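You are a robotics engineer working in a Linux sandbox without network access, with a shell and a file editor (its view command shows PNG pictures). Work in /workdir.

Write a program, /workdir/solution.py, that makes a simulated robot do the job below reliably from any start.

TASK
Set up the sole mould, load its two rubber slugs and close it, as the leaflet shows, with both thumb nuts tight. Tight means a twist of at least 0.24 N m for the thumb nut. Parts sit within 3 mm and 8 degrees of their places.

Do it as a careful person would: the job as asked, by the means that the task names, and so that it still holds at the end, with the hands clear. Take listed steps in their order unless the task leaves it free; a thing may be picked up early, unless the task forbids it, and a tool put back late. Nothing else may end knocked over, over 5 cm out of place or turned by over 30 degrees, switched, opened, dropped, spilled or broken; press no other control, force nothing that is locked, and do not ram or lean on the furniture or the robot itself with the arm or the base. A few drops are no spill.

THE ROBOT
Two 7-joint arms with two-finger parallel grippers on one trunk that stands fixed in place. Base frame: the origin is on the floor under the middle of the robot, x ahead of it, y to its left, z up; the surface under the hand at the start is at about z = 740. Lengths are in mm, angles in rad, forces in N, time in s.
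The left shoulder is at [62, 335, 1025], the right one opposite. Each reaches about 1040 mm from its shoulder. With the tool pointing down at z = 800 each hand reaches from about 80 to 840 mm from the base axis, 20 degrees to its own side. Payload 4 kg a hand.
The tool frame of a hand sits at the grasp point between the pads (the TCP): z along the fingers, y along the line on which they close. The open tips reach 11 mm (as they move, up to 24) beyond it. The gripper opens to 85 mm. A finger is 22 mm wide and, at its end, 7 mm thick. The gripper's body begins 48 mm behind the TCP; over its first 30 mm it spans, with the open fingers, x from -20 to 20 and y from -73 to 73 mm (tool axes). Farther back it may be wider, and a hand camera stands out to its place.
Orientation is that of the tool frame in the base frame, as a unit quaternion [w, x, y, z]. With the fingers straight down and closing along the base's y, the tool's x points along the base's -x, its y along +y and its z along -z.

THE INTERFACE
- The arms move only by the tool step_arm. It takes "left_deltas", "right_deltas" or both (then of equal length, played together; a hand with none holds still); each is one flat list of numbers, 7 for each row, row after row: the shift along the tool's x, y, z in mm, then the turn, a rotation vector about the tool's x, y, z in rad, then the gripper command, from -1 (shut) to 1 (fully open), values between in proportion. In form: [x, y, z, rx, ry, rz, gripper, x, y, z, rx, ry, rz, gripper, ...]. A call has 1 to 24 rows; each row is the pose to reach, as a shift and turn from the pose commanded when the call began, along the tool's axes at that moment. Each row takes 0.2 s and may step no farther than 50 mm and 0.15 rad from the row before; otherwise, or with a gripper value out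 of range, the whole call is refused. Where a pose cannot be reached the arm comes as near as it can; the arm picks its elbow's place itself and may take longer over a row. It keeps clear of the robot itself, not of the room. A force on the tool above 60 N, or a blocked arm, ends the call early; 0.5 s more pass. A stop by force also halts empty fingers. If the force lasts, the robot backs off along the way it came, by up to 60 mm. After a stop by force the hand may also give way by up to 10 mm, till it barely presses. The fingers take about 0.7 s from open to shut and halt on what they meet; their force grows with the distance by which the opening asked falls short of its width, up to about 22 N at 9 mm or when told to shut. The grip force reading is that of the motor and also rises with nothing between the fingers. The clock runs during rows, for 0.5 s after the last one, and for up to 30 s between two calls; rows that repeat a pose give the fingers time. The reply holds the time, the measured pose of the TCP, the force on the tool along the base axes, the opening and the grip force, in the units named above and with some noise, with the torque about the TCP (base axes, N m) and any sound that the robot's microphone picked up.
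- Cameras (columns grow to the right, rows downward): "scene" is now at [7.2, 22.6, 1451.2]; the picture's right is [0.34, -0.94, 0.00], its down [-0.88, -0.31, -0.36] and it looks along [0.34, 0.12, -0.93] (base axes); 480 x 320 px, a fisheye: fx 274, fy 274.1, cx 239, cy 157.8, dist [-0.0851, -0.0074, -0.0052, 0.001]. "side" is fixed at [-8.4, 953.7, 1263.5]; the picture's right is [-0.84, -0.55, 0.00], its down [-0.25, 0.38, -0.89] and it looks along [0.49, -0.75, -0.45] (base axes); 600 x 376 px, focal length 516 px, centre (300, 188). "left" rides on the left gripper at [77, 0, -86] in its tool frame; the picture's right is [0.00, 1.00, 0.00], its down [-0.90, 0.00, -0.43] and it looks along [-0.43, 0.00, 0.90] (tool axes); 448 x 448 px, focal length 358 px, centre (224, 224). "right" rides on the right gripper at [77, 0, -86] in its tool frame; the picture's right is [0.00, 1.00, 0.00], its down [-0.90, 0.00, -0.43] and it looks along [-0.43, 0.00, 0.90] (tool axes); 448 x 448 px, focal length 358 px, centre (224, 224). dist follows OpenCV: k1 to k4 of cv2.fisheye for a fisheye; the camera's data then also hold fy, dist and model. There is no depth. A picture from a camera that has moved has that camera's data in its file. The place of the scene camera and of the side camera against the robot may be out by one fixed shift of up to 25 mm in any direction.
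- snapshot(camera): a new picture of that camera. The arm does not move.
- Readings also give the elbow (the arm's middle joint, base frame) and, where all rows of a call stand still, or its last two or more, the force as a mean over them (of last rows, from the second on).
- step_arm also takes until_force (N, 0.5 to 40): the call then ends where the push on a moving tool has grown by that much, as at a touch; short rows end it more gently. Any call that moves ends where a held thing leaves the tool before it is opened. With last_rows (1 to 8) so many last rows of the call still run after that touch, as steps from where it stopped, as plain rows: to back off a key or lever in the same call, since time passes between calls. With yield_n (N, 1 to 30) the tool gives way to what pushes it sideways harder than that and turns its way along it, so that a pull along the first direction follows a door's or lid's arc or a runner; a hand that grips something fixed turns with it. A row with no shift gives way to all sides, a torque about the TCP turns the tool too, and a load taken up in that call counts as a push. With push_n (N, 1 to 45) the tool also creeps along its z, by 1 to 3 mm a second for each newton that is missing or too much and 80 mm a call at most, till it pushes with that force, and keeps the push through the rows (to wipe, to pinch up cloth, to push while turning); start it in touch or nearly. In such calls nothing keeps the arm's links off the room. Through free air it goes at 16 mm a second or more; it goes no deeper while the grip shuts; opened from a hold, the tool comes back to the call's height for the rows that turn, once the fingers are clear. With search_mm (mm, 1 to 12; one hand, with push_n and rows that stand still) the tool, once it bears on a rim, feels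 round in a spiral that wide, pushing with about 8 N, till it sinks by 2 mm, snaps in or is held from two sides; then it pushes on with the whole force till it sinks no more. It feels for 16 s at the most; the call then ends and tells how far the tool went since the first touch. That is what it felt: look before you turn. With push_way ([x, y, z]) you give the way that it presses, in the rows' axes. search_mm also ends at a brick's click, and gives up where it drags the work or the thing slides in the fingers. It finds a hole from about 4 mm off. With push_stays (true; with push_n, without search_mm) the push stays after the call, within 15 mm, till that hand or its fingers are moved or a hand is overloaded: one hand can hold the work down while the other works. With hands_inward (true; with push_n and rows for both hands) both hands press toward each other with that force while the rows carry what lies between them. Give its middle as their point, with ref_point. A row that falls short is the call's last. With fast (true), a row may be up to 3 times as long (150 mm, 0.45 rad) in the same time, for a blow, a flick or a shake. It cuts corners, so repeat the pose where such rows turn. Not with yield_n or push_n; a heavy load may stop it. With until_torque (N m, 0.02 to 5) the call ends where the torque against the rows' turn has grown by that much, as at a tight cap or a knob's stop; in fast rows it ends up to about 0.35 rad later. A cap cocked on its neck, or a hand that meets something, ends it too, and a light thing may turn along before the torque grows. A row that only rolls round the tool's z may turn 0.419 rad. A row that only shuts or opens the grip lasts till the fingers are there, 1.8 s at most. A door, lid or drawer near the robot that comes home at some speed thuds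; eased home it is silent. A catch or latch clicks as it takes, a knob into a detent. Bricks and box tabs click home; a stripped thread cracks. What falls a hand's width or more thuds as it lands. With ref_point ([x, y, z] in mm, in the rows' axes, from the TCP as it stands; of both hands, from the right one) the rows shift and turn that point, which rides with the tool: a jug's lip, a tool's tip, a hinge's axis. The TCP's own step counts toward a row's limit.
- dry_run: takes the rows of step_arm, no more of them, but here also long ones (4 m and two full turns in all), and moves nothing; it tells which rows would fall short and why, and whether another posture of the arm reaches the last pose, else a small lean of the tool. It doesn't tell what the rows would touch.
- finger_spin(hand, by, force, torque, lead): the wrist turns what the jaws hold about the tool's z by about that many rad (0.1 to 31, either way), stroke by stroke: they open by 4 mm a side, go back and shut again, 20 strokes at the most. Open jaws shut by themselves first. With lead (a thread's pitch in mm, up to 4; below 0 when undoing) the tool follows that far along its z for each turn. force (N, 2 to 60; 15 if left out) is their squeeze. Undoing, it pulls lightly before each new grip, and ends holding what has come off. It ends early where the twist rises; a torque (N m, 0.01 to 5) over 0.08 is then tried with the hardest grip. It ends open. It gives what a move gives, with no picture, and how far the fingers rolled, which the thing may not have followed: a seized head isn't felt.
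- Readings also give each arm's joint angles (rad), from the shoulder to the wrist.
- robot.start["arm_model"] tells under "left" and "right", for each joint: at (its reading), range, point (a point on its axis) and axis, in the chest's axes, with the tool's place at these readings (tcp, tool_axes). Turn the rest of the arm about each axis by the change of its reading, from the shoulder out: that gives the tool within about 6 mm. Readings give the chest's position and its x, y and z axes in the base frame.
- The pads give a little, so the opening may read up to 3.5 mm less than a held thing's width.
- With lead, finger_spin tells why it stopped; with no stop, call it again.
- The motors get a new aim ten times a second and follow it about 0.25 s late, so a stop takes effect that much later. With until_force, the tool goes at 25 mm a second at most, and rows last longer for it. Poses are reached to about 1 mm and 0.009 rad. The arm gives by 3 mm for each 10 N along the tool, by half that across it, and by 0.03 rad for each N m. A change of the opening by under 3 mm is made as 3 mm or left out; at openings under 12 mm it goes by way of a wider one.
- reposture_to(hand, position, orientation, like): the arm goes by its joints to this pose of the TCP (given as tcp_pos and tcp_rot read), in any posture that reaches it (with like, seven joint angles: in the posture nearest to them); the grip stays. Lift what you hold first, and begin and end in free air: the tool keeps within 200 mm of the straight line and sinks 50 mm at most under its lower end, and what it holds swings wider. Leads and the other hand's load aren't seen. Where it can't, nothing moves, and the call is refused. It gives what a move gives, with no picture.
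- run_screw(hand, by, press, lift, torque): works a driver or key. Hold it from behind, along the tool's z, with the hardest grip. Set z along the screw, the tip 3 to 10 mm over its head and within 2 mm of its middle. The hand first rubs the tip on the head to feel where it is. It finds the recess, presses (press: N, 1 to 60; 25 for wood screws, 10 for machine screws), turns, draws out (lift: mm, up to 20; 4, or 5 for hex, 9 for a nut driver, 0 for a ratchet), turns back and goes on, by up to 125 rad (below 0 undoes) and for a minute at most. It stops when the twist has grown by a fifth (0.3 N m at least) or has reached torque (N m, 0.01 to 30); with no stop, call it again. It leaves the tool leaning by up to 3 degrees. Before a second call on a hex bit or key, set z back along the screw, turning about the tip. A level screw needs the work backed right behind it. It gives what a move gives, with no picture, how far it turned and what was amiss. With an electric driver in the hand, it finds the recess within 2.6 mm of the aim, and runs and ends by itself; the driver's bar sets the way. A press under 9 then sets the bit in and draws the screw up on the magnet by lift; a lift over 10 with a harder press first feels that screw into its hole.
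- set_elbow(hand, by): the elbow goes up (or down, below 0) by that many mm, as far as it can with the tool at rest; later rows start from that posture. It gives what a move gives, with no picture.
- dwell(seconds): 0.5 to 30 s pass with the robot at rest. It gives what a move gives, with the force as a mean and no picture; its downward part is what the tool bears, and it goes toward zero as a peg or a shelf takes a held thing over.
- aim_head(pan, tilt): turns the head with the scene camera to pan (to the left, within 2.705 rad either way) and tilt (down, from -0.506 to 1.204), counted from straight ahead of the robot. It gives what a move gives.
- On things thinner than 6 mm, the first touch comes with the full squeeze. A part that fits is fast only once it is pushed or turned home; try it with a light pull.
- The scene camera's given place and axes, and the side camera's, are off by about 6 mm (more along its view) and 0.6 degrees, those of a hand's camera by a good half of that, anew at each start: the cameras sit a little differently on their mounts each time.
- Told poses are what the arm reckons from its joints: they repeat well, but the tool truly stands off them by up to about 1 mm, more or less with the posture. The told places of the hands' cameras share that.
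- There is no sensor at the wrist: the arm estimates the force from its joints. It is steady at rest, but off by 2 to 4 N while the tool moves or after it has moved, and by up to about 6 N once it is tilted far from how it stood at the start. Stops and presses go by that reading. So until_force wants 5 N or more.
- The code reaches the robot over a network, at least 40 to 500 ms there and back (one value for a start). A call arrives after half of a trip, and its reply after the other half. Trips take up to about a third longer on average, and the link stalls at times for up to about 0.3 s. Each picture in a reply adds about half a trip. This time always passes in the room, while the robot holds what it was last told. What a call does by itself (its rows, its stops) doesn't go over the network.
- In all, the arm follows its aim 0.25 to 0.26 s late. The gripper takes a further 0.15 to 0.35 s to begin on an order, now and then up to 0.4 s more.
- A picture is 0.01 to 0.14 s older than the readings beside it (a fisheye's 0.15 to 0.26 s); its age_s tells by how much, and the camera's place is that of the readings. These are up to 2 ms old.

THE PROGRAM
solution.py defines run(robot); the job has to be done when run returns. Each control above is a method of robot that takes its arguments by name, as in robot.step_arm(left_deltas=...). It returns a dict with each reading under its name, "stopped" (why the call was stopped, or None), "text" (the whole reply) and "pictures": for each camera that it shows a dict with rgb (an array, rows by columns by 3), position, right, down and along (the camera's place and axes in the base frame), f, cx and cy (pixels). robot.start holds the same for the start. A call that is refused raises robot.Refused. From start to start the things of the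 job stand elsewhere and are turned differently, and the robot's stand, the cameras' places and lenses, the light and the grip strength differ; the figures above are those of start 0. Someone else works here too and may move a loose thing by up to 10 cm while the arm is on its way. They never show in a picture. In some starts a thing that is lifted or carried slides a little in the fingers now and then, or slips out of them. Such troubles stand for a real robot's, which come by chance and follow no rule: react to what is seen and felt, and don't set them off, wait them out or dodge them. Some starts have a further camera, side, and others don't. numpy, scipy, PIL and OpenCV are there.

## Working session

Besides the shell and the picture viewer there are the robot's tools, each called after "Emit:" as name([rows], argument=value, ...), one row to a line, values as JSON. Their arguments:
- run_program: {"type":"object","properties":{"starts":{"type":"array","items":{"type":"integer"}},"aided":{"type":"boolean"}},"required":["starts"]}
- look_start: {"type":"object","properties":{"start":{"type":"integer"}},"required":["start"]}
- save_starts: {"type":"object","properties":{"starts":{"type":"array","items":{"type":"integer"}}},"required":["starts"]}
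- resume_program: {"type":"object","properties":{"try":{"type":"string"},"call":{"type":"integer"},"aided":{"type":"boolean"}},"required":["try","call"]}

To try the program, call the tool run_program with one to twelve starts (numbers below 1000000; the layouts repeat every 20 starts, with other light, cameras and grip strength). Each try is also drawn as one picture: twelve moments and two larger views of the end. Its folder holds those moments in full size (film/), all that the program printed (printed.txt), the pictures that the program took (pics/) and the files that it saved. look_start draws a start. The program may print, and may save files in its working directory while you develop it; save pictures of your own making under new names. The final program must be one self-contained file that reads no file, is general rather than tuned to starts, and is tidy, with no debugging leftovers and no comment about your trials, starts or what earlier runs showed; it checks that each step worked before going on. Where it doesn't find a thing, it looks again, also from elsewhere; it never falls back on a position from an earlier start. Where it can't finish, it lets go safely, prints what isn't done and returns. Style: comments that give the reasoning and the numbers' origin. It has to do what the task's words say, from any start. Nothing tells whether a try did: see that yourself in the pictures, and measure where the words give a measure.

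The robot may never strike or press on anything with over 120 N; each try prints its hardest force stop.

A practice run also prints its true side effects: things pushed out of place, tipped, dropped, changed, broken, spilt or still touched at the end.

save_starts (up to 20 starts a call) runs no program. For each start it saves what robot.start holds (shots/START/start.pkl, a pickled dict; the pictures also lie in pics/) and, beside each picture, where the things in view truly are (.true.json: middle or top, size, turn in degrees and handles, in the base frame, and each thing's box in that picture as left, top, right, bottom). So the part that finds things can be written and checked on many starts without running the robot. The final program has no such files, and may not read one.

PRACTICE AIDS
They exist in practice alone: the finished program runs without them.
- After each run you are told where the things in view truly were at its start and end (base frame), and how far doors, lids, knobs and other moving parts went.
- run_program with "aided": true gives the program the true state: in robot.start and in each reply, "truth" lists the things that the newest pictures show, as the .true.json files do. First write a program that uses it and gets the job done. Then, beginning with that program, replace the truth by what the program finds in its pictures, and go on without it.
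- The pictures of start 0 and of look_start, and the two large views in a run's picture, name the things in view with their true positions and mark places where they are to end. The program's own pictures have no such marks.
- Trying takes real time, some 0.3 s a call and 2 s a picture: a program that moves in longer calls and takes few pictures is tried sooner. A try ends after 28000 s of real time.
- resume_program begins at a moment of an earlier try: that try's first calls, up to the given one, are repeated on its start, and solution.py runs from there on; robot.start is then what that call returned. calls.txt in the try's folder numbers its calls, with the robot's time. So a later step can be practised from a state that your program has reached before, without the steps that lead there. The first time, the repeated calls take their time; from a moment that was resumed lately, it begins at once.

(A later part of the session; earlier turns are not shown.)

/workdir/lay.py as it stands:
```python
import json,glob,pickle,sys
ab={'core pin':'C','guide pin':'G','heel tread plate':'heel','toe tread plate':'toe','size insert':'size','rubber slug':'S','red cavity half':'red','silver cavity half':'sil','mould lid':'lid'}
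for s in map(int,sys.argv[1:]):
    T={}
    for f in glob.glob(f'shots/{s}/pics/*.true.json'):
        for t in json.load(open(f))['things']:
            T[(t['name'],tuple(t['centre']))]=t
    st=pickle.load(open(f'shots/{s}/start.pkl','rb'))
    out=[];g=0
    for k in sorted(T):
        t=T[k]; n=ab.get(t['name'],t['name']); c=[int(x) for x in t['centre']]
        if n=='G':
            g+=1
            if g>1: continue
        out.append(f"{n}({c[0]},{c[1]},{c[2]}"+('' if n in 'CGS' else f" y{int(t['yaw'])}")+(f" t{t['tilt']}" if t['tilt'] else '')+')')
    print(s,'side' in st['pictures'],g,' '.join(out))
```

View /workdir/pics/scenes.png

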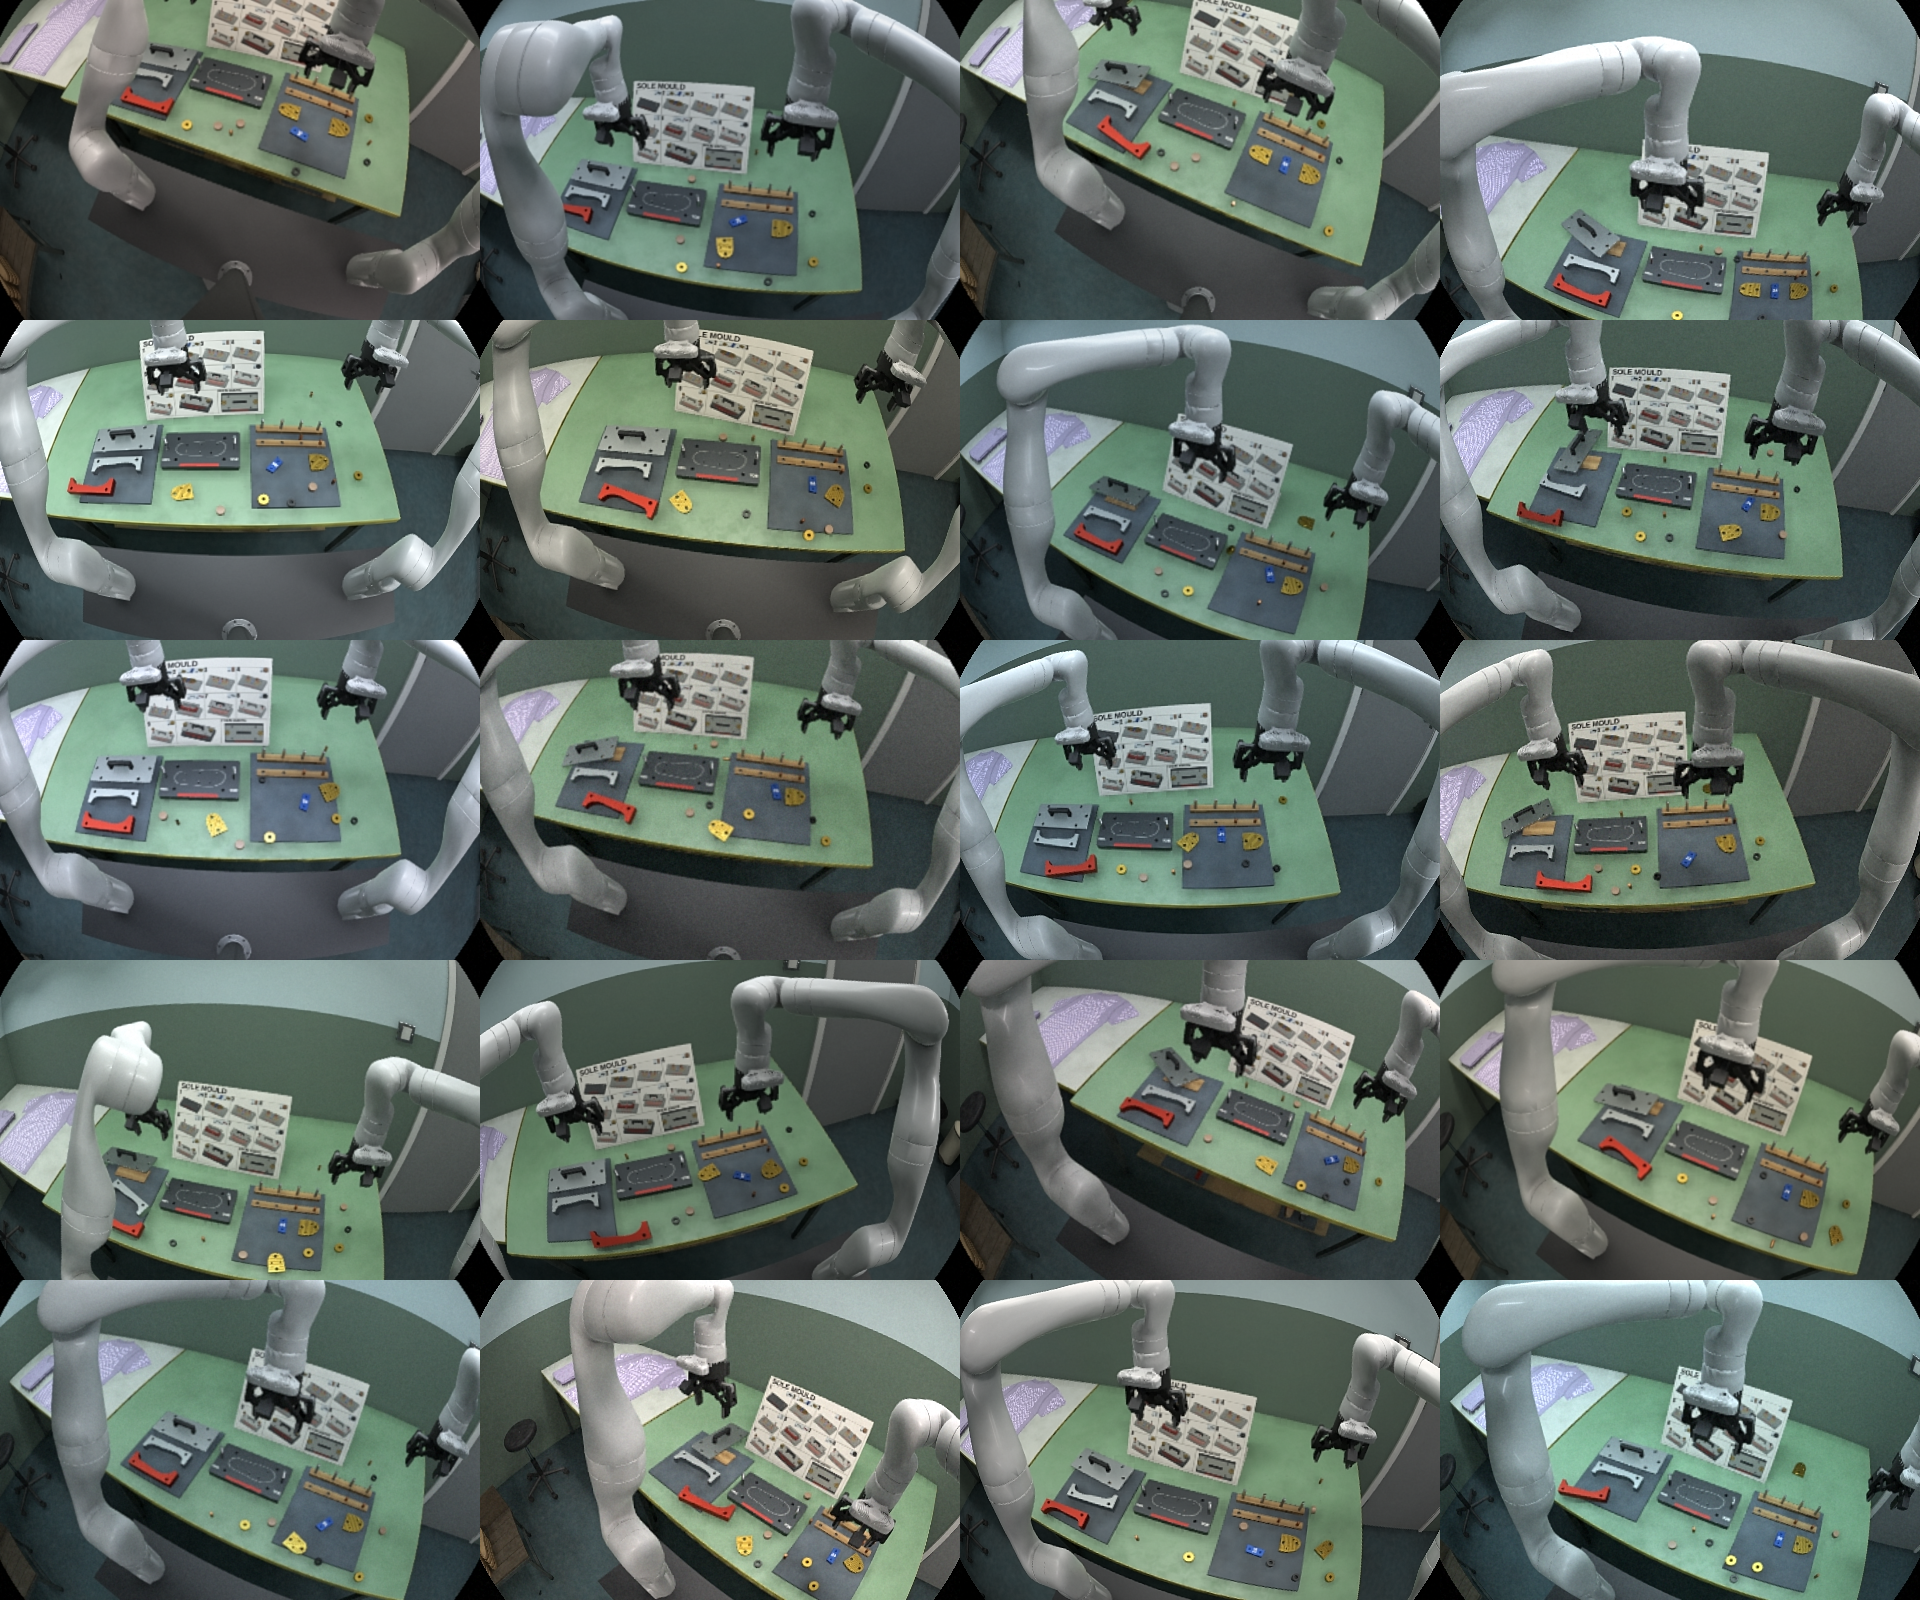

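```bash
cd /workdir; mkdir -p dev; cat > dev/base0.py <<'E'
import numpy as np, cv2, pickle, time
from scipy.spatial.transform import Rotation as Rot
def quat2R(q): return Rot.from_quat([q[1],q[2],q[3],q[0]]).as_matrix()
DOWN=np.array([[-1.,0,0],[0,1,0],[0,0,-1]])
def Rz(a): return Rot.from_euler('z',a,degrees=True).as_matrix()
def Ry(a): return Rot.from_euler('y',a,degrees=True).as_matrix()
def Rx(a): return Rot.from_euler('x',a,degrees=True).as_matrix()
class Arm:
    def __init__(s,robot,side):
        s.r=robot;s.side=side;s.last=robot.start
        s.p=np.array(robot.start[side+'_tcp_pos'],float);s.R=quat2R(robot.start[side+'_tcp_rot']);s.g=1.
    def go(s,p,R=None,g=None,step=45,**kw):
        p=np.array(p,float);R=s.R if R is None else R
        g=s.g if g is None else g
        while True:
            d=s.R.T@(p-s.p);rv=Rot.from_matrix(s.R.T@R).as_rotvec()
            n=max(1,int(np.ceil(max(np.linalg.norm(d)/step,np.linalg.norm(rv)/0.14))))
            m=min(n,24);rows=[]
            for i in range(1,m+1): rows+=list(d*i/n)+list(rv*i/n)+[g]
            o=s.r.step_arm(**{s.side+'_deltas':[float(x) for x in rows]},**kw)
            s.p=s.p+s.R@d*m/n;s.R=s.R@Rot.from_rotvec(rv*m/n).as_matrix();s.g=g;s.last=o
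            if m==n or o['stopped']:break
        print(s.side,'cmd',s.p.round(1),'meas',o[s.side+'_tcp_pos'],o['stopped'],list(o['pictures']),o['time_s'])
        return o
E
cat > dev/e1.py <<'E'
def run(robot):
    L=Arm(robot,'left');R=Arm(robot,'right')
    shots=[]
    def snap(c):
        o=robot.snapshot(camera=c);shots.append((c,o));return o
    print(robot.start.get('truth'))
    R.go([400,-250,1050])
    o=L.go([420,410,1050]);print(o['text'])
    o=snap('left');print(o['text'])
    Rt=Ry(-35)@DOWN
    L.go([480,260,1060],Rt);snap('left')
    for y in (370,260,150):
        for (x,z) in ((620,1050),(580,960)):
            L.go([x,y,z],Rt);snap('left')
    L.go([420,260,1000],DOWN);snap('left')
    L.go([420,260,900],DOWN);snap('left')
    pickle.dump(shots,open('shots.pkl','wb'))
E
cat dev/base0.py dev/e1.py > solution.py; python3 - <<'E'
import pickle,numpy as np
st=pickle.load(open('/workdir/shots/0/start.pkl','rb'))
def ray(c,u,v):
    c=st['pictures'][c]; d=c['along']+c['right']*(u-c['cx'])/c['f']+c['down']*(v-c['cy'])/c['f']; return c['position'],d
def at(c,u,v,z):
    p,d=ray(c,u,v); return p+d*(z-p[2])/d[2]
print(at('left',184,194,740),at('right',222,333,740),at('side',180,240,740))
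def tri(a,b):
    A=0;B=0
    for p,d in(a,b):
        d=d/np.linalg.norm(d);M=np.eye(3)-np.outer(d,d);A=A+M;B=B+M@p
    return np.linalg.solve(A,B)
p,d=ray('side',100,92)
for t in np.arange(700,1100,50):print(p+d*t)
E
```

```text
[625.5415038  368.01105202 740.        ] [645.07425644 -51.04056298 740.        ] [632.19377019 390.27540583 740.        ]
[ 593.90181994  531.49103582 1064.99111326]
[ 636.92337851  501.33325266 1050.81190707]
[ 679.94493708  471.17546951 1036.63270087]
[ 722.96649564  441.01768635 1022.45349468]
[ 765.98805421  410.85990319 1008.27428848]
[809.00961278 380.70212004 994.09508228]
[852.03117135 350.54433688 979.91587609]
[895.05272991 320.38655373 965.73666989]
```

```bash
cd /workdir; cat > dev/e1.py <<'E'
def run(robot):
    L=Arm(robot,'left');R=Arm(robot,'right')
    shots=[]
    def snap(c):
        o=robot.snapshot(camera=c);shots.append((c,o));return o
    print(robot.start.get('truth'))
    R.go([400,-350,1050])
    o=L.go([420,410,1050]);print(o['text'])
    o=snap('left');print(o['text'])
    Rt=Ry(-30)@DOWN
    L.go([480,160,1060],Rt);snap('left')
    up=np.array([0.57,0,0.82]);n=np.array([-0.82,0,0.57])
    for h in (60,150,240):
      for y in (310,210,110,10):
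        cam=np.array([635,y,740])+up*(h+20)+n*175
        L.go(cam-Rt@np.array([77,0,-86]),Rt);snap('left')
    L.go([420,230,1050],DOWN);snap('left')
    L.go([420,230,950],DOWN);snap('left')
    L.go([440,230,870],DOWN);snap('left')
    pickle.dump(shots,open('shots.pkl','wb'))
E
cat dev/base0.py dev/e1.py > solution.py
```

```text
(no output)
```

Emit:
run_program(starts=[0], aided=true)

```text
start 0: the program ran to its end; ended at 31 s after 35 calls; force stops 0; side effects: none; picture: runs/003_start0/film.png
truly, at the start (base frame, mm): guide pin middle [575.0, 26.0, 778.0], turned -90.0 degrees; guide pin middle [575.0, -38.0, 778.0], turned -90.0 degrees; guide pin middle [575.0, -102.0, 778.0], turned -90.0 degrees; guide pin middle [575.0, -166.0, 778.0], turned -90.0 degrees; core pin middle [315.0, 152.0, 752.0], turned 12.0 degrees; core pin middle [442.0, -261.0, 752.0], turned 88.0 degrees; core pin middle [520.0, -102.0, 761.0], turned -90.0 degrees; core pin middle [503.0, -166.0, 761.0], turned 116.0 degrees; heel tread plate middle [447.0, 15.0, 754.0], turned -90.0 degrees; size insert middle [383.0, -36.0, 754.0], turned 167.0 degrees; toe tread plate middle [448.0, -153.0, 754.0], turned -90.0 degrees; rubber slug middle [325.0, 196.0, 747.0], turned -110.0 degrees; rubber slug middle [356.0, 138.0, 747.0], turned -167.0 degrees; red cavity half middle [328.0, 447.0, 762.0], turned -90.0 degrees; silver cavity half middle [412.0, 496.0, 762.0], turned -89.0 degrees; mould lid middle [525.0, 498.0, 778.0], turned -89.0 degrees
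truly, at the end (base frame, mm): guide pin middle [575.0, 26.0, 778.0], turned -90.0 degrees; guide pin middle [575.0, -38.0, 778.0], turned -90.0 degrees; guide pin middle [575.0, -102.0, 778.0], turned -90.0 degrees; guide pin middle [575.0, -166.0, 778.0], turned -90.0 degrees; core pin middle [315.0, 152.0, 752.0], turned 12.0 degrees; core pin middle [442.0, -261.0, 752.0], turned 88.0 degrees; core pin middle [520.0, -102.0, 761.0], turned -90.0 degrees; core pin middle [503.0, -166.0, 761.0], turned 116.0 degrees; heel tread plate middle [447.0, 15.0, 754.0], turned -90.0 degrees; size insert middle [383.0, -36.0, 754.0], turned 167.0 degrees; toe tread plate middle [448.0, -153.0, 754.0], turned -90.0 degrees; rubber slug middle [325.0, 196.0, 747.0], turned -110.0 degrees; rubber slug middle [356.0, 138.0, 747.0], turned -167.0 degrees; red cavity half middle [328.0, 447.0, 762.0], turned -90.0 degrees; silver cavity half middle [412.0, 496.0, 762.0], turned -89.0 degrees; mould lid middle [525.0, 498.0, 778.0], turned -89.0 degrees
', 'centre': [328.0, 447.0, 762.0], 'size': [184.0, 52.0, 26.0], 'yaw': -90.0, 'tilt': 0, 'foot_top_z': [749.0, 775.0]}, {'name': 'silver cavity half', 'centre': [412.0, 496.0, 762.0], 'size': [184.0, 52.0, 26.0], 'yaw': -89.0, 'tilt': 0, 'foot_top_z': [749.0, 775.0]}, {'name': 'mould lid', 'centre': [525.0, 498.0, 778.0], 'size': [240.0, 104.0, 44.0], 'yaw': -89.0, 'tilt': 0, 'foot_top_z': [756.0, 800.0]}]
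right cmd [ 400. -350. 1050.] meas [399.8, -349.9, 1050.0] None [] 3.4
left cmd [ 420.  410. 1050.] meas [420.0, 409.8, 1049.7] None [] 4.7
time_s: 4.7
left_tcp_pos: [420.0, 409.8, 1049.7]
left_tcp_rot: [0.003, 0.001, 1.0, -0.001]
left_contact_force: [-0.7, -0.7, -1.3]
left_wrist_torque: [0.03, -0.15, -0.13]
left_gripper_width: 85.1
left_gripper_force: 0.1
left_joint angles: [0.817, 0.33, 1.393, 1.712, -0.335, 1.375, -2.51]
left_elbow: [164.9, 233.9, 1421.1]
right_tcp_pos: [399.9, -349.9, 1050.0]
right_tcp_rot: [0.001, 0.0, 1.0, 0.0]
right_contact_force: [-0.5, 1.5, 1.7]
right_wrist_torque: [-0.28, -0.11, 0.04]
right_gripper_width: 85.1
right_gripper_force: 0.0
right_joint angles: [-0.833, 0.164, -0.89, 1.733, 0.133, 1.306, 3.056]
right_elbow: [96.9, -382.9, 1441.2]
left joints allow a turn about the tool's z of: [5.934, -1.222]
chest position: [-0.1, -0.0, 1024.9]
chest axes: [[1.0, 0.0, 0.0], [0.0, 1.0, 0.0], [0.0, 0.0, 1.0]]
head pan, tilt: [0.342, 1.201]
taken
left cmd [ 480.  160. 1060.] meas [479.6, 159.0, 1060.1] None [] 6.8
left cmd [646.8 310.  869.4] meas [646.3, 309.5, 868.7] None [] 8.9
left cmd [646.8 210.  869.4] meas [647.5, 209.6, 869.5] None [] 10.2
left cmd [646.8 110.  869.4] meas [647.0, 109.7, 869.4] None [] 11.5
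left cmd [646.8  10.  869.4] meas [646.9, 10.5, 869.1] None [] 12.7
left cmd [698.1 310.  943.2] meas [698.0, 309.3, 943.8] None [] 14.8
left cmd [698.1 210.  943.2] meas [698.4, 210.2, 942.5] None [] 16.1
left cmd [698.1 110.  943.2] meas [698.1, 110.3, 943.0] None [] 17.3
left cmd [698.1  10.  943.2] meas [698.0, 9.7, 942.2] None [] 18.8
left cmd [ 749.4  310.  1017. ] meas [749.6, 309.5, 1017.2] None [] 20.9
left cmd [ 749.4  210.  1017. ] meas [749.2, 210.2, 1017.3] None [] 22.2
left cmd [ 749.4  110.  1017. ] meas [749.8, 109.9, 1016.4] None [] 23.4
left cmd [ 749.4   10.  1017. ] meas [749.2, 41.1, 1016.5] None [] 25.4
left cmd [ 420.  230. 1050.] meas [419.3, 260.6, 1049.6] None [] 28.0
left cmd [420. 230. 950.] meas [420.2, 261.5, 948.9] None [] 29.2
left cmd [440. 230. 870.] meas [440.2, 261.5, 869.3] None [] 30.5
```

```bash
cd /workdir; ls runs/003_start0 runs/003_start0/pics | head -70; cat runs/003_start0/calls.txt | head -5; python3 - <<'E'
import pickle,cv2,numpy as np
S=pickle.load(open('/workdir/runs/003_start0/shots.pkl','rb'))
ims=[o['pictures'][c]['rgb'][::-1,::-1] for c,o in S]
print(len(ims))
for r in range(3):
    M=np.hstack([cv2.resize(i[100:],None,fx=2,fy=2,interpolation=cv2.INTER_CUBIC) for i in ims[2+r*4:6+r*4]])
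    M=np.vstack([M[:,:M.shape[1]//2],M[:,M.shape[1]//2:]])
    cv2.imwrite(f'/workdir/pics/leaf{r}.png',M[...,::-1])
cv2.imwrite('/workdir/pics/leafall.png',cv2.resize(ims[1],None,fx=2.5,fy=2.5,interpolation=cv2.INTER_CUBIC)[...,::-1])
E
```

```text
runs/003_start0:
calls.txt
film
film.png
pics
printed.txt
shots.pkl
solution.py

runs/003_start0/pics:
000_left.json
000_left.png
000_right.json
000_right.png
000_scene.json
000_scene.png
000_side.json
000_side.png
003_left.json
003_left.png
006_left.json
006_left.png
008_left.json
008_left.png
010_left.json
010_left.png
012_left.json
012_left.png
015_left.json
015_left.png
017_left.json
017_left.png
019_left.json
019_left.png
021_left.json
021_left.png
024_left.json
024_left.png
026_left.json
026_left.png
028_left.json
028_left.png
030_left.json
030_left.png
033_left.json
033_left.png
035_left.json
035_left.png
037_left.json
037_left.png
040_left.json
040_left.png
1 3.4 s step_arm
2 4.7 s step_arm
3 4.8 s snapshot
4 6.8 s step_arm
5 6.9 s snapshot
17
```

View /workdir/pics/leaf2.png

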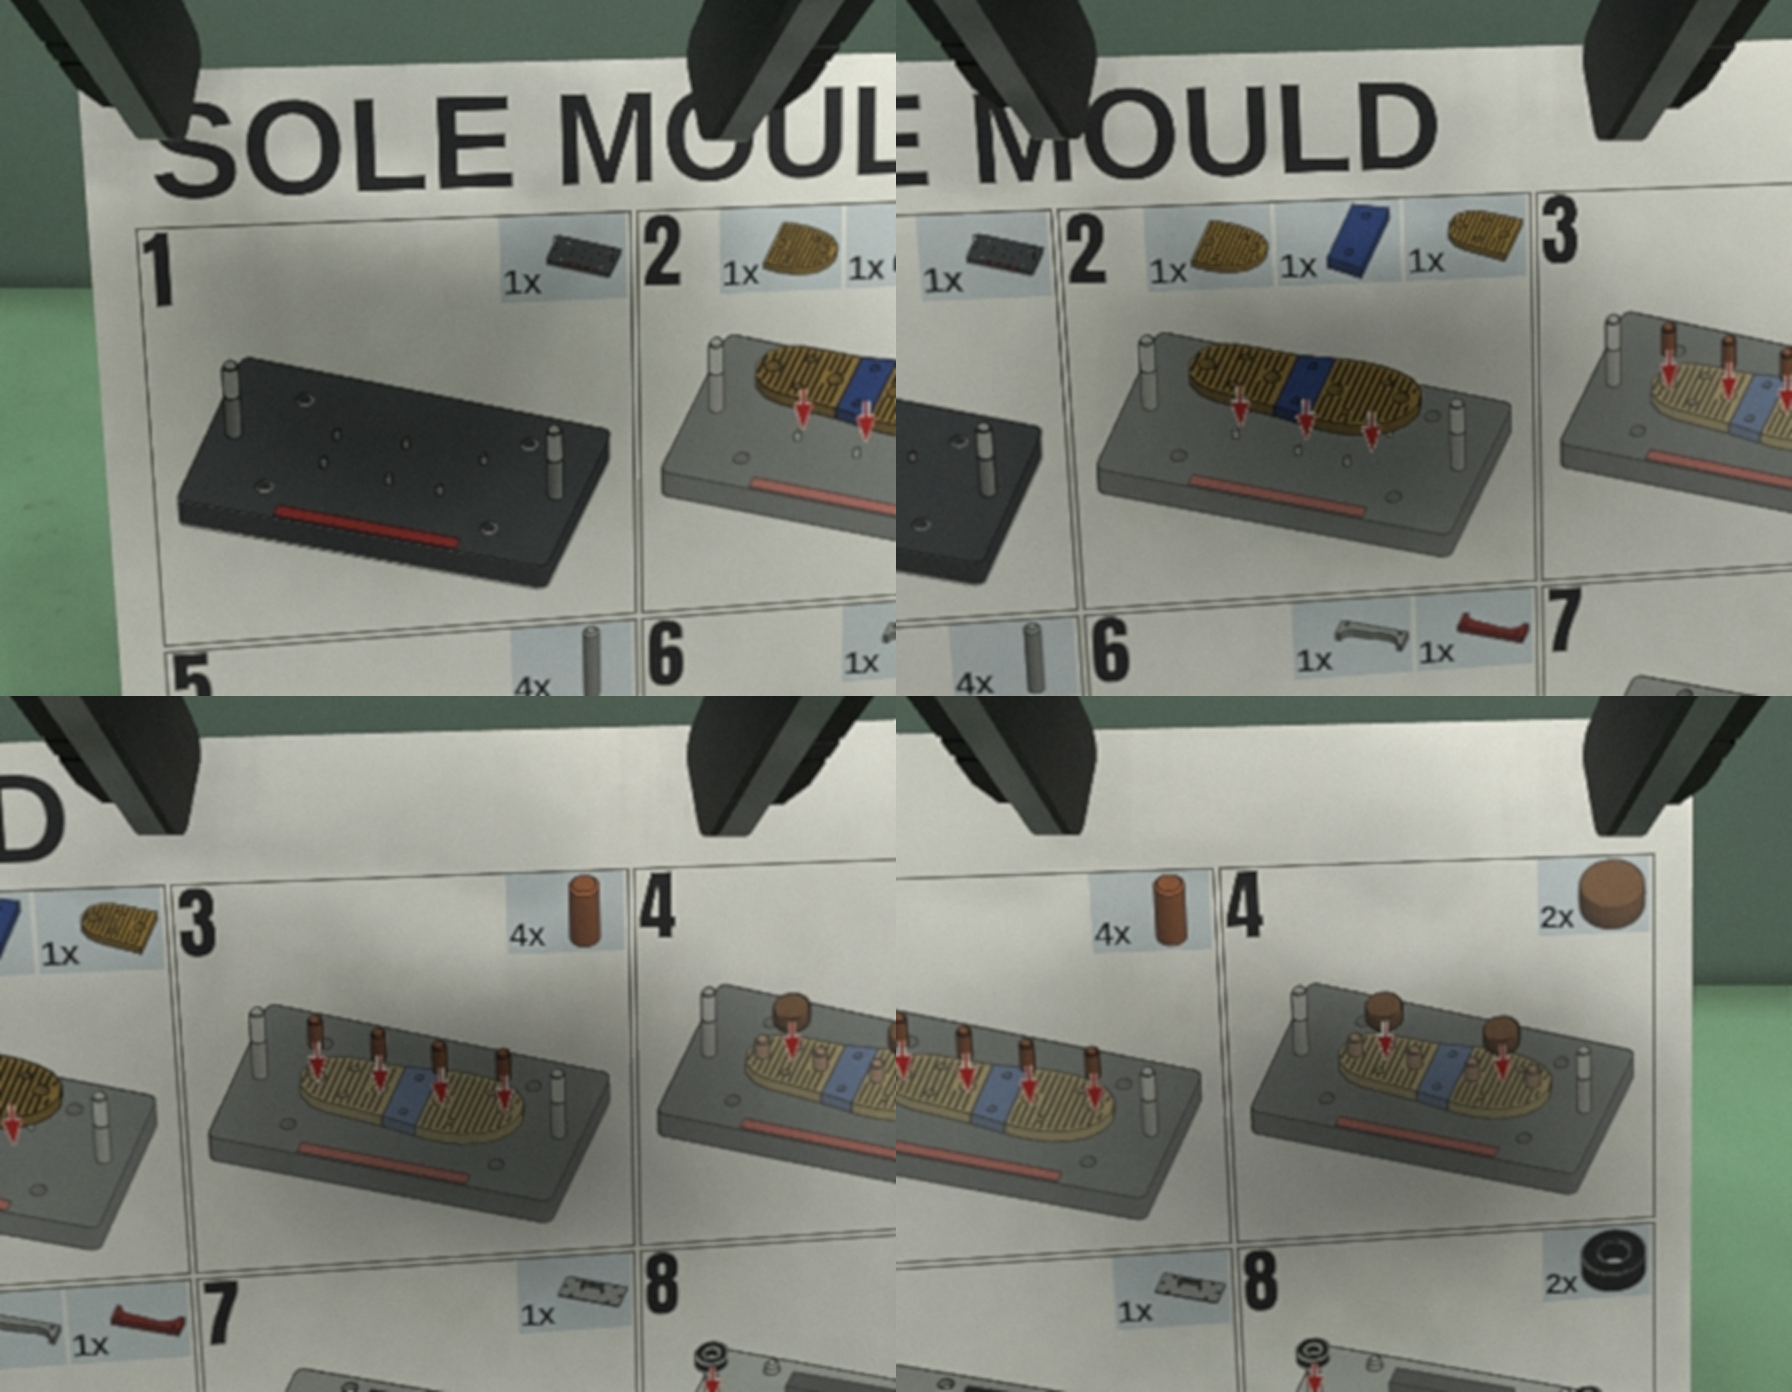

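View /workdir/pics/leaf1.png

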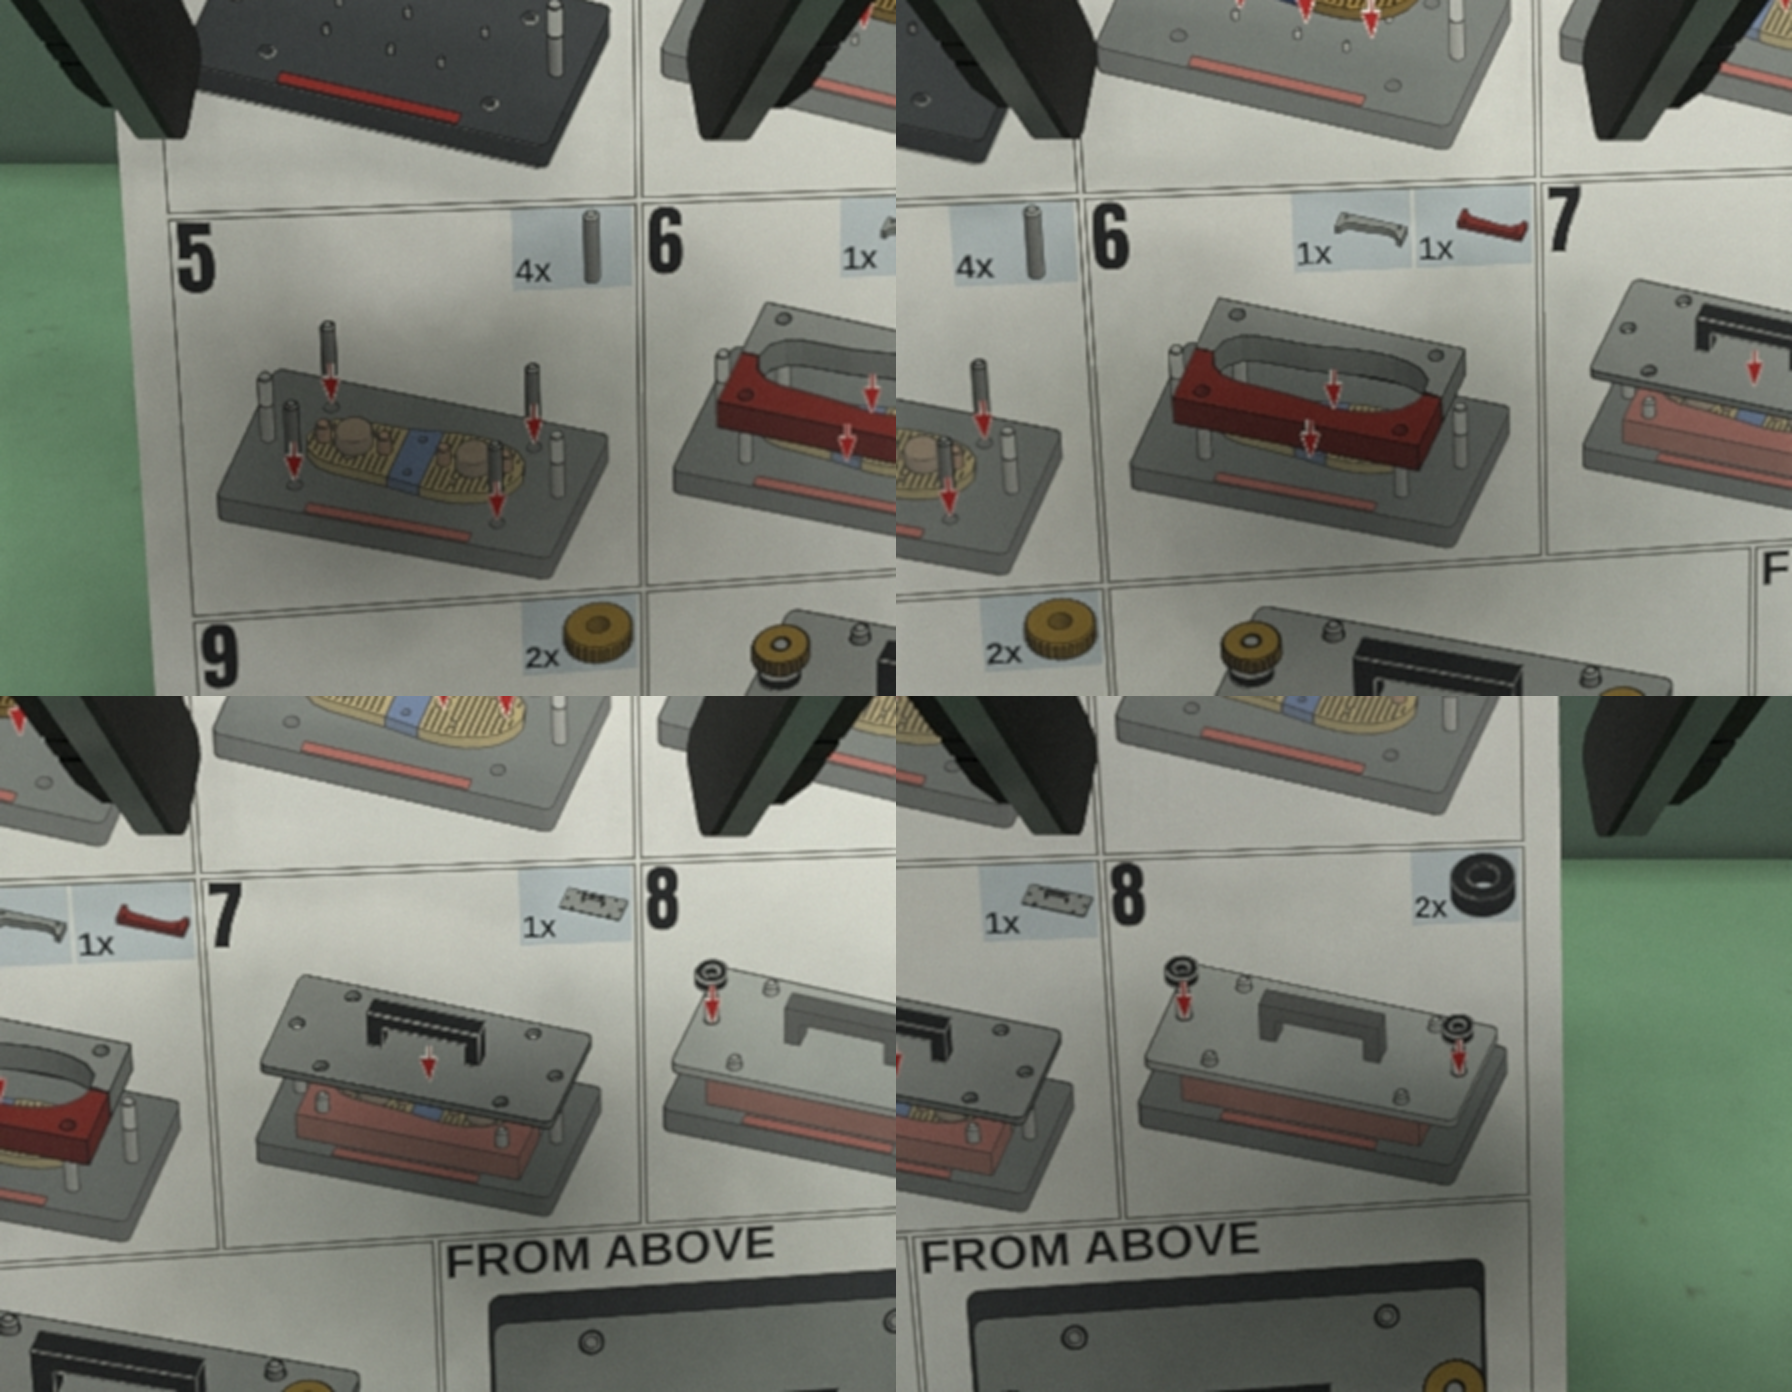

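View /workdir/pics/leaf0.png

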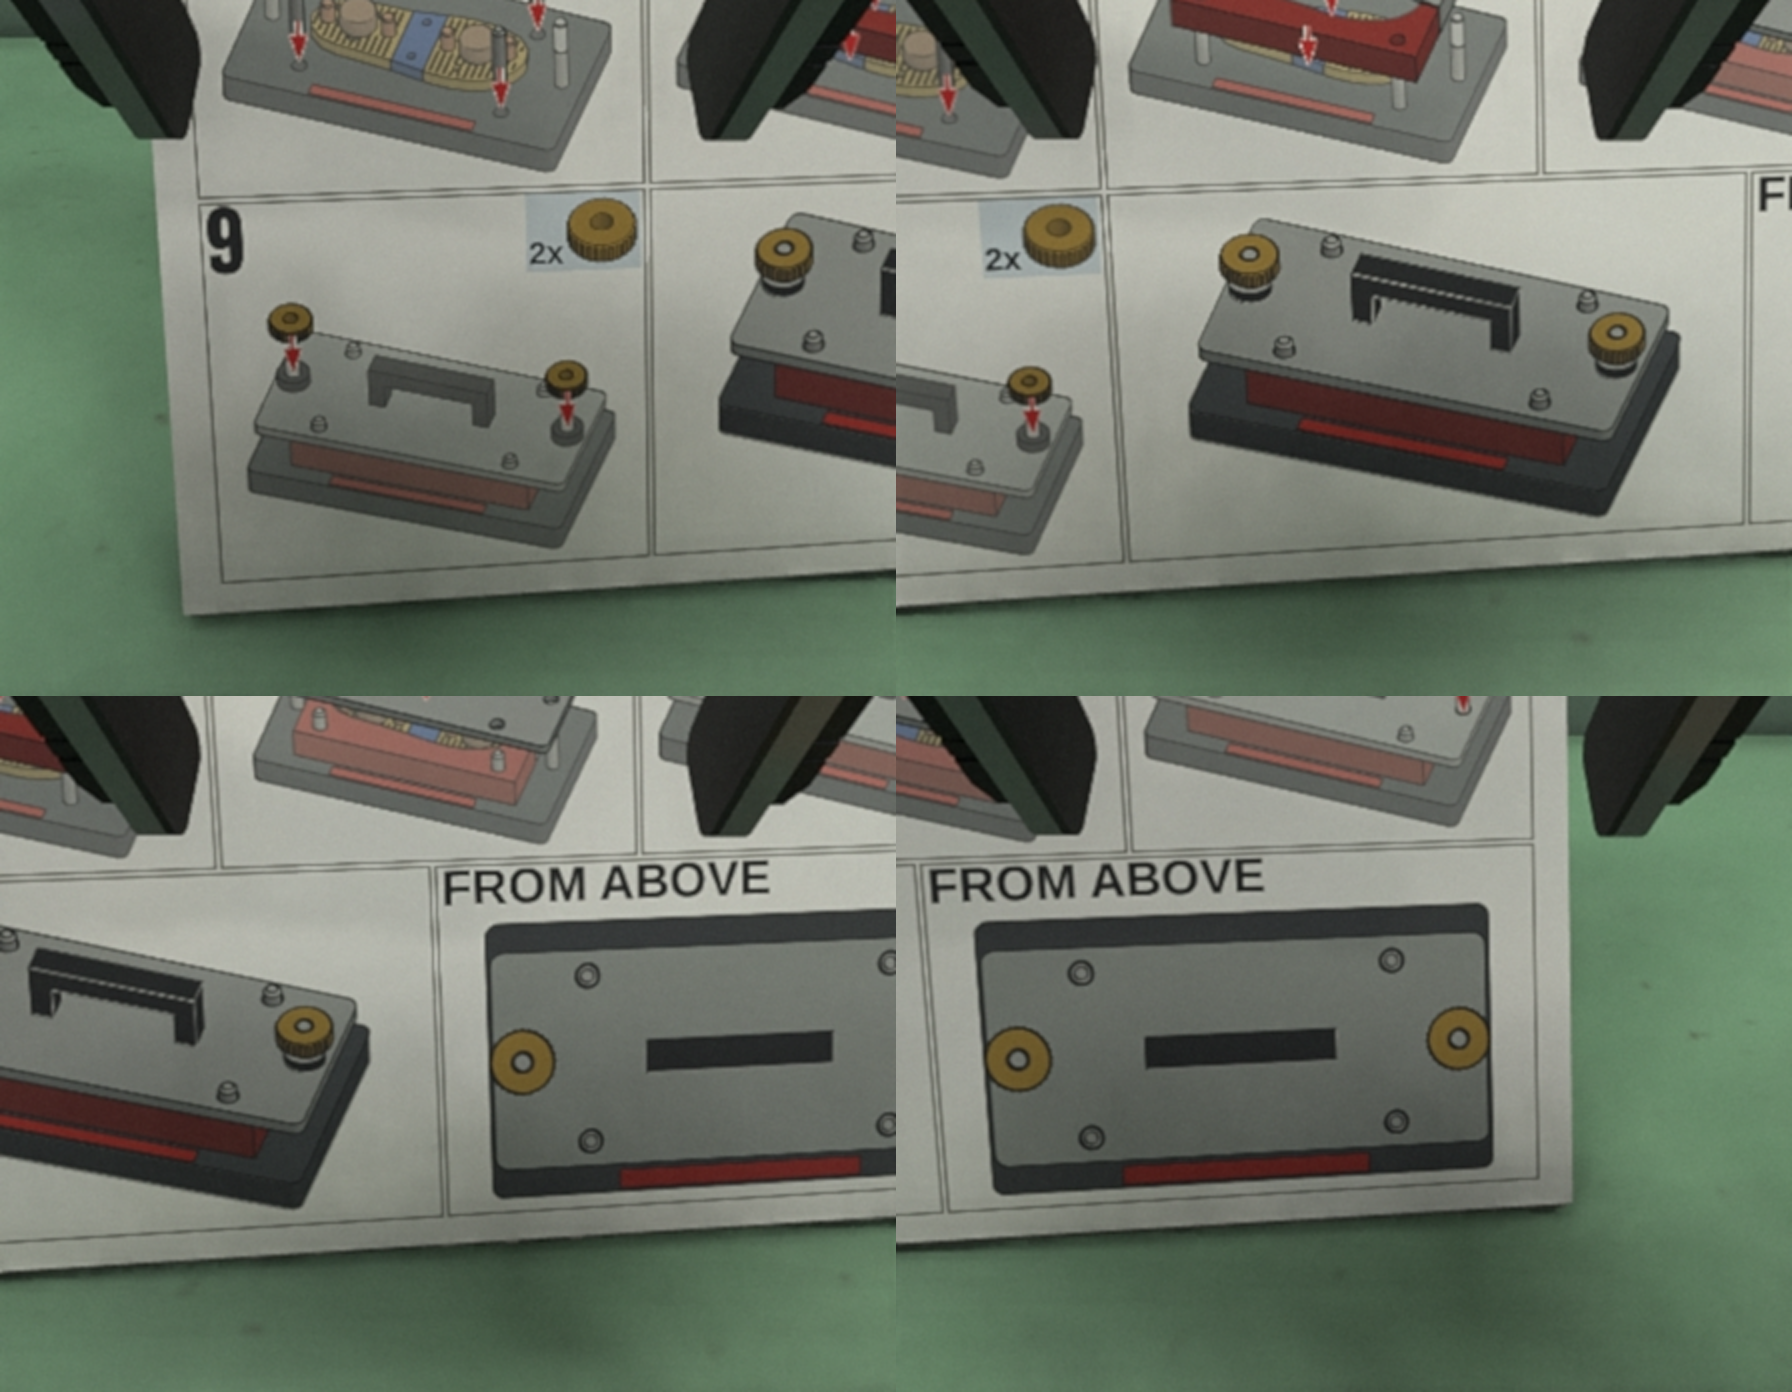

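```bash
cd /workdir; python3 - <<'E'
import pickle,cv2,numpy as np
S=pickle.load(open('/workdir/runs/003_start0/shots.pkl','rb'))
ims=[o['pictures'][c]['rgb'] for c,o in S]
M=np.hstack([cv2.resize(i,None,fx=2,fy=2,interpolation=cv2.INTER_CUBIC) for i in ims[-2:]])
cv2.imwrite('/workdir/pics/a.png',M[...,::-1])
print(S[-1][1].keys()); print([t['name'] for t in S[-2][1]['truth']] if isinstance(S[-2][1]['truth'],list) else S[-2][1]['truth'])
E
```

```text
dict_keys(['stopped', 'text', 'taken', 'truth', 'pictures'])
['guide pin', 'guide pin', 'guide pin', 'guide pin', 'core pin', 'core pin', 'core pin', 'core pin', 'heel tread plate', 'size insert', 'toe tread plate', 'rubber slug', 'rubber slug', 'red cavity half', 'silver cavity half', 'mould lid']
```

View /workdir/pics/a.png

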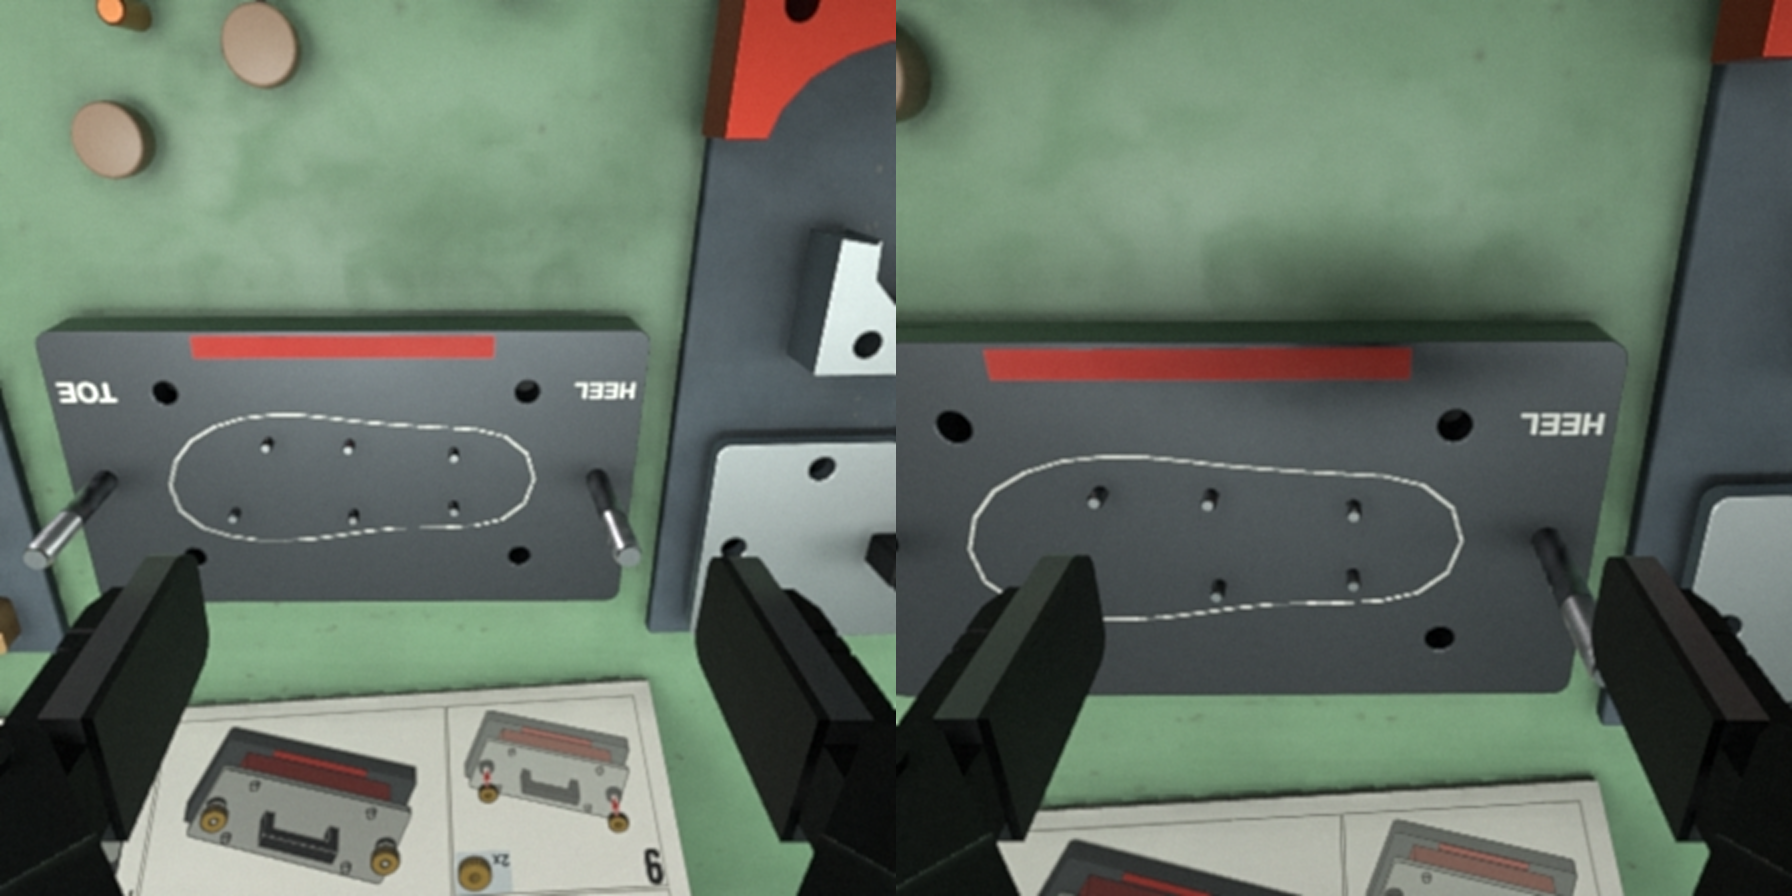

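```bash
cd /workdir
python3 - <<'E'
s=open('/workdir/dev/base0.py').read()
s=s.replace("""            if m==n or o['stopped']:break
""","""            pm=np.array(o[s.side+'_tcp_pos']);Rm=quat2R(o[s.side+'_tcp_rot'])
            if o['stopped'] or np.linalg.norm(pm-s.p)>3 or np.linalg.norm(Rot.from_matrix(Rm.T@s.R).as_rotvec())>0.03:
                print('OFF',o['text'][-600:]);s.p=pm;s.R=Rm;break
            if m==n:break
""").replace("print(s.side,'cmd'","0 and print(s.side,'cmd'")
s+='''
def view(t,yaw,dist,ang,pitch=0):
    R=Rz(yaw)@Ry(pitch)@DOWN
    d=Rz(yaw)@np.array([np.sin(np.radians(ang)),0,-np.cos(np.radians(ang))])
    return np.array(t,float)-d*dist-R@np.array([77,0,-86]),R
'''
open('/workdir/dev/base0.py','w').write(s)
E
cat > dev/e2.py <<'E'
def run(robot):
    L=Arm(robot,'left');R=Arm(robot,'right')
    shots=[]
    def snap(A,tag):
        o=robot.snapshot(camera=A.side);shots.append((tag,A.side,o['pictures'][A.side],A.last[A.side+'_tcp_pos'],A.last[A.side+'_tcp_rot'],A.last[A.side+'_joint angles'],A.last[A.side+'_gripper_width']))
    def v(A,tag,*a):
        p,Rr=view(*a)
        if np.linalg.norm(p-A.p)>60 and min(p[2],A.p[2])<860:
            A.go([A.p[0],A.p[1],max(A.p[2],860)]);A.go([p[0],p[1],max(p[2],860)],Rr)
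        A.go(p,Rr);snap(A,tag)
    R.go([400,-350,1050])
    B=[450,195,760]
    for yaw in (0,-45,-90,-135,-180,-135,-90,-45):
        v(L,'base',B,yaw,230 if yaw%90==0 else 200,18,0)
    v(L,'base',B,0,220,35,-20);v(L,'base',B,0,220,55,-35)
    for y in (115,275): v(L,'base',[450,y,770],0,150,20,0); v(L,'base',[450,y,790],0,170,60,-30)
    for tag,t in (('red',[328,447,775]),('sil',[412,496,775]),('lid',[525,498,770])):
        v(L,tag,t,0,220,12,0);v(L,tag,t,-60,220,20,0);v(L,tag,t,0,240,55,-30)
    L.go([400,450,1050],DOWN)
    for tag,t in (('heel',[447,15,759]),('size',[383,-36,759]),('toe',[448,-153,759]),('nut',[520,-235,750]),('spacer',[372,-275,745]),('core',[442,-261,752]),('slug',[356,138,750]),('rack',[540,-130,765])):
        z=150 if tag!='rack' else 190
        v(R,tag,t,0,z,15,0);v(R,tag,t,80,z,20,0);v(R,tag,t,30,z+30,62,-28)
    pickle.dump(shots,open('shots.pkl','wb'))
E
cat dev/base0.py dev/e2.py > solution.py
```

```text
(no output)
```

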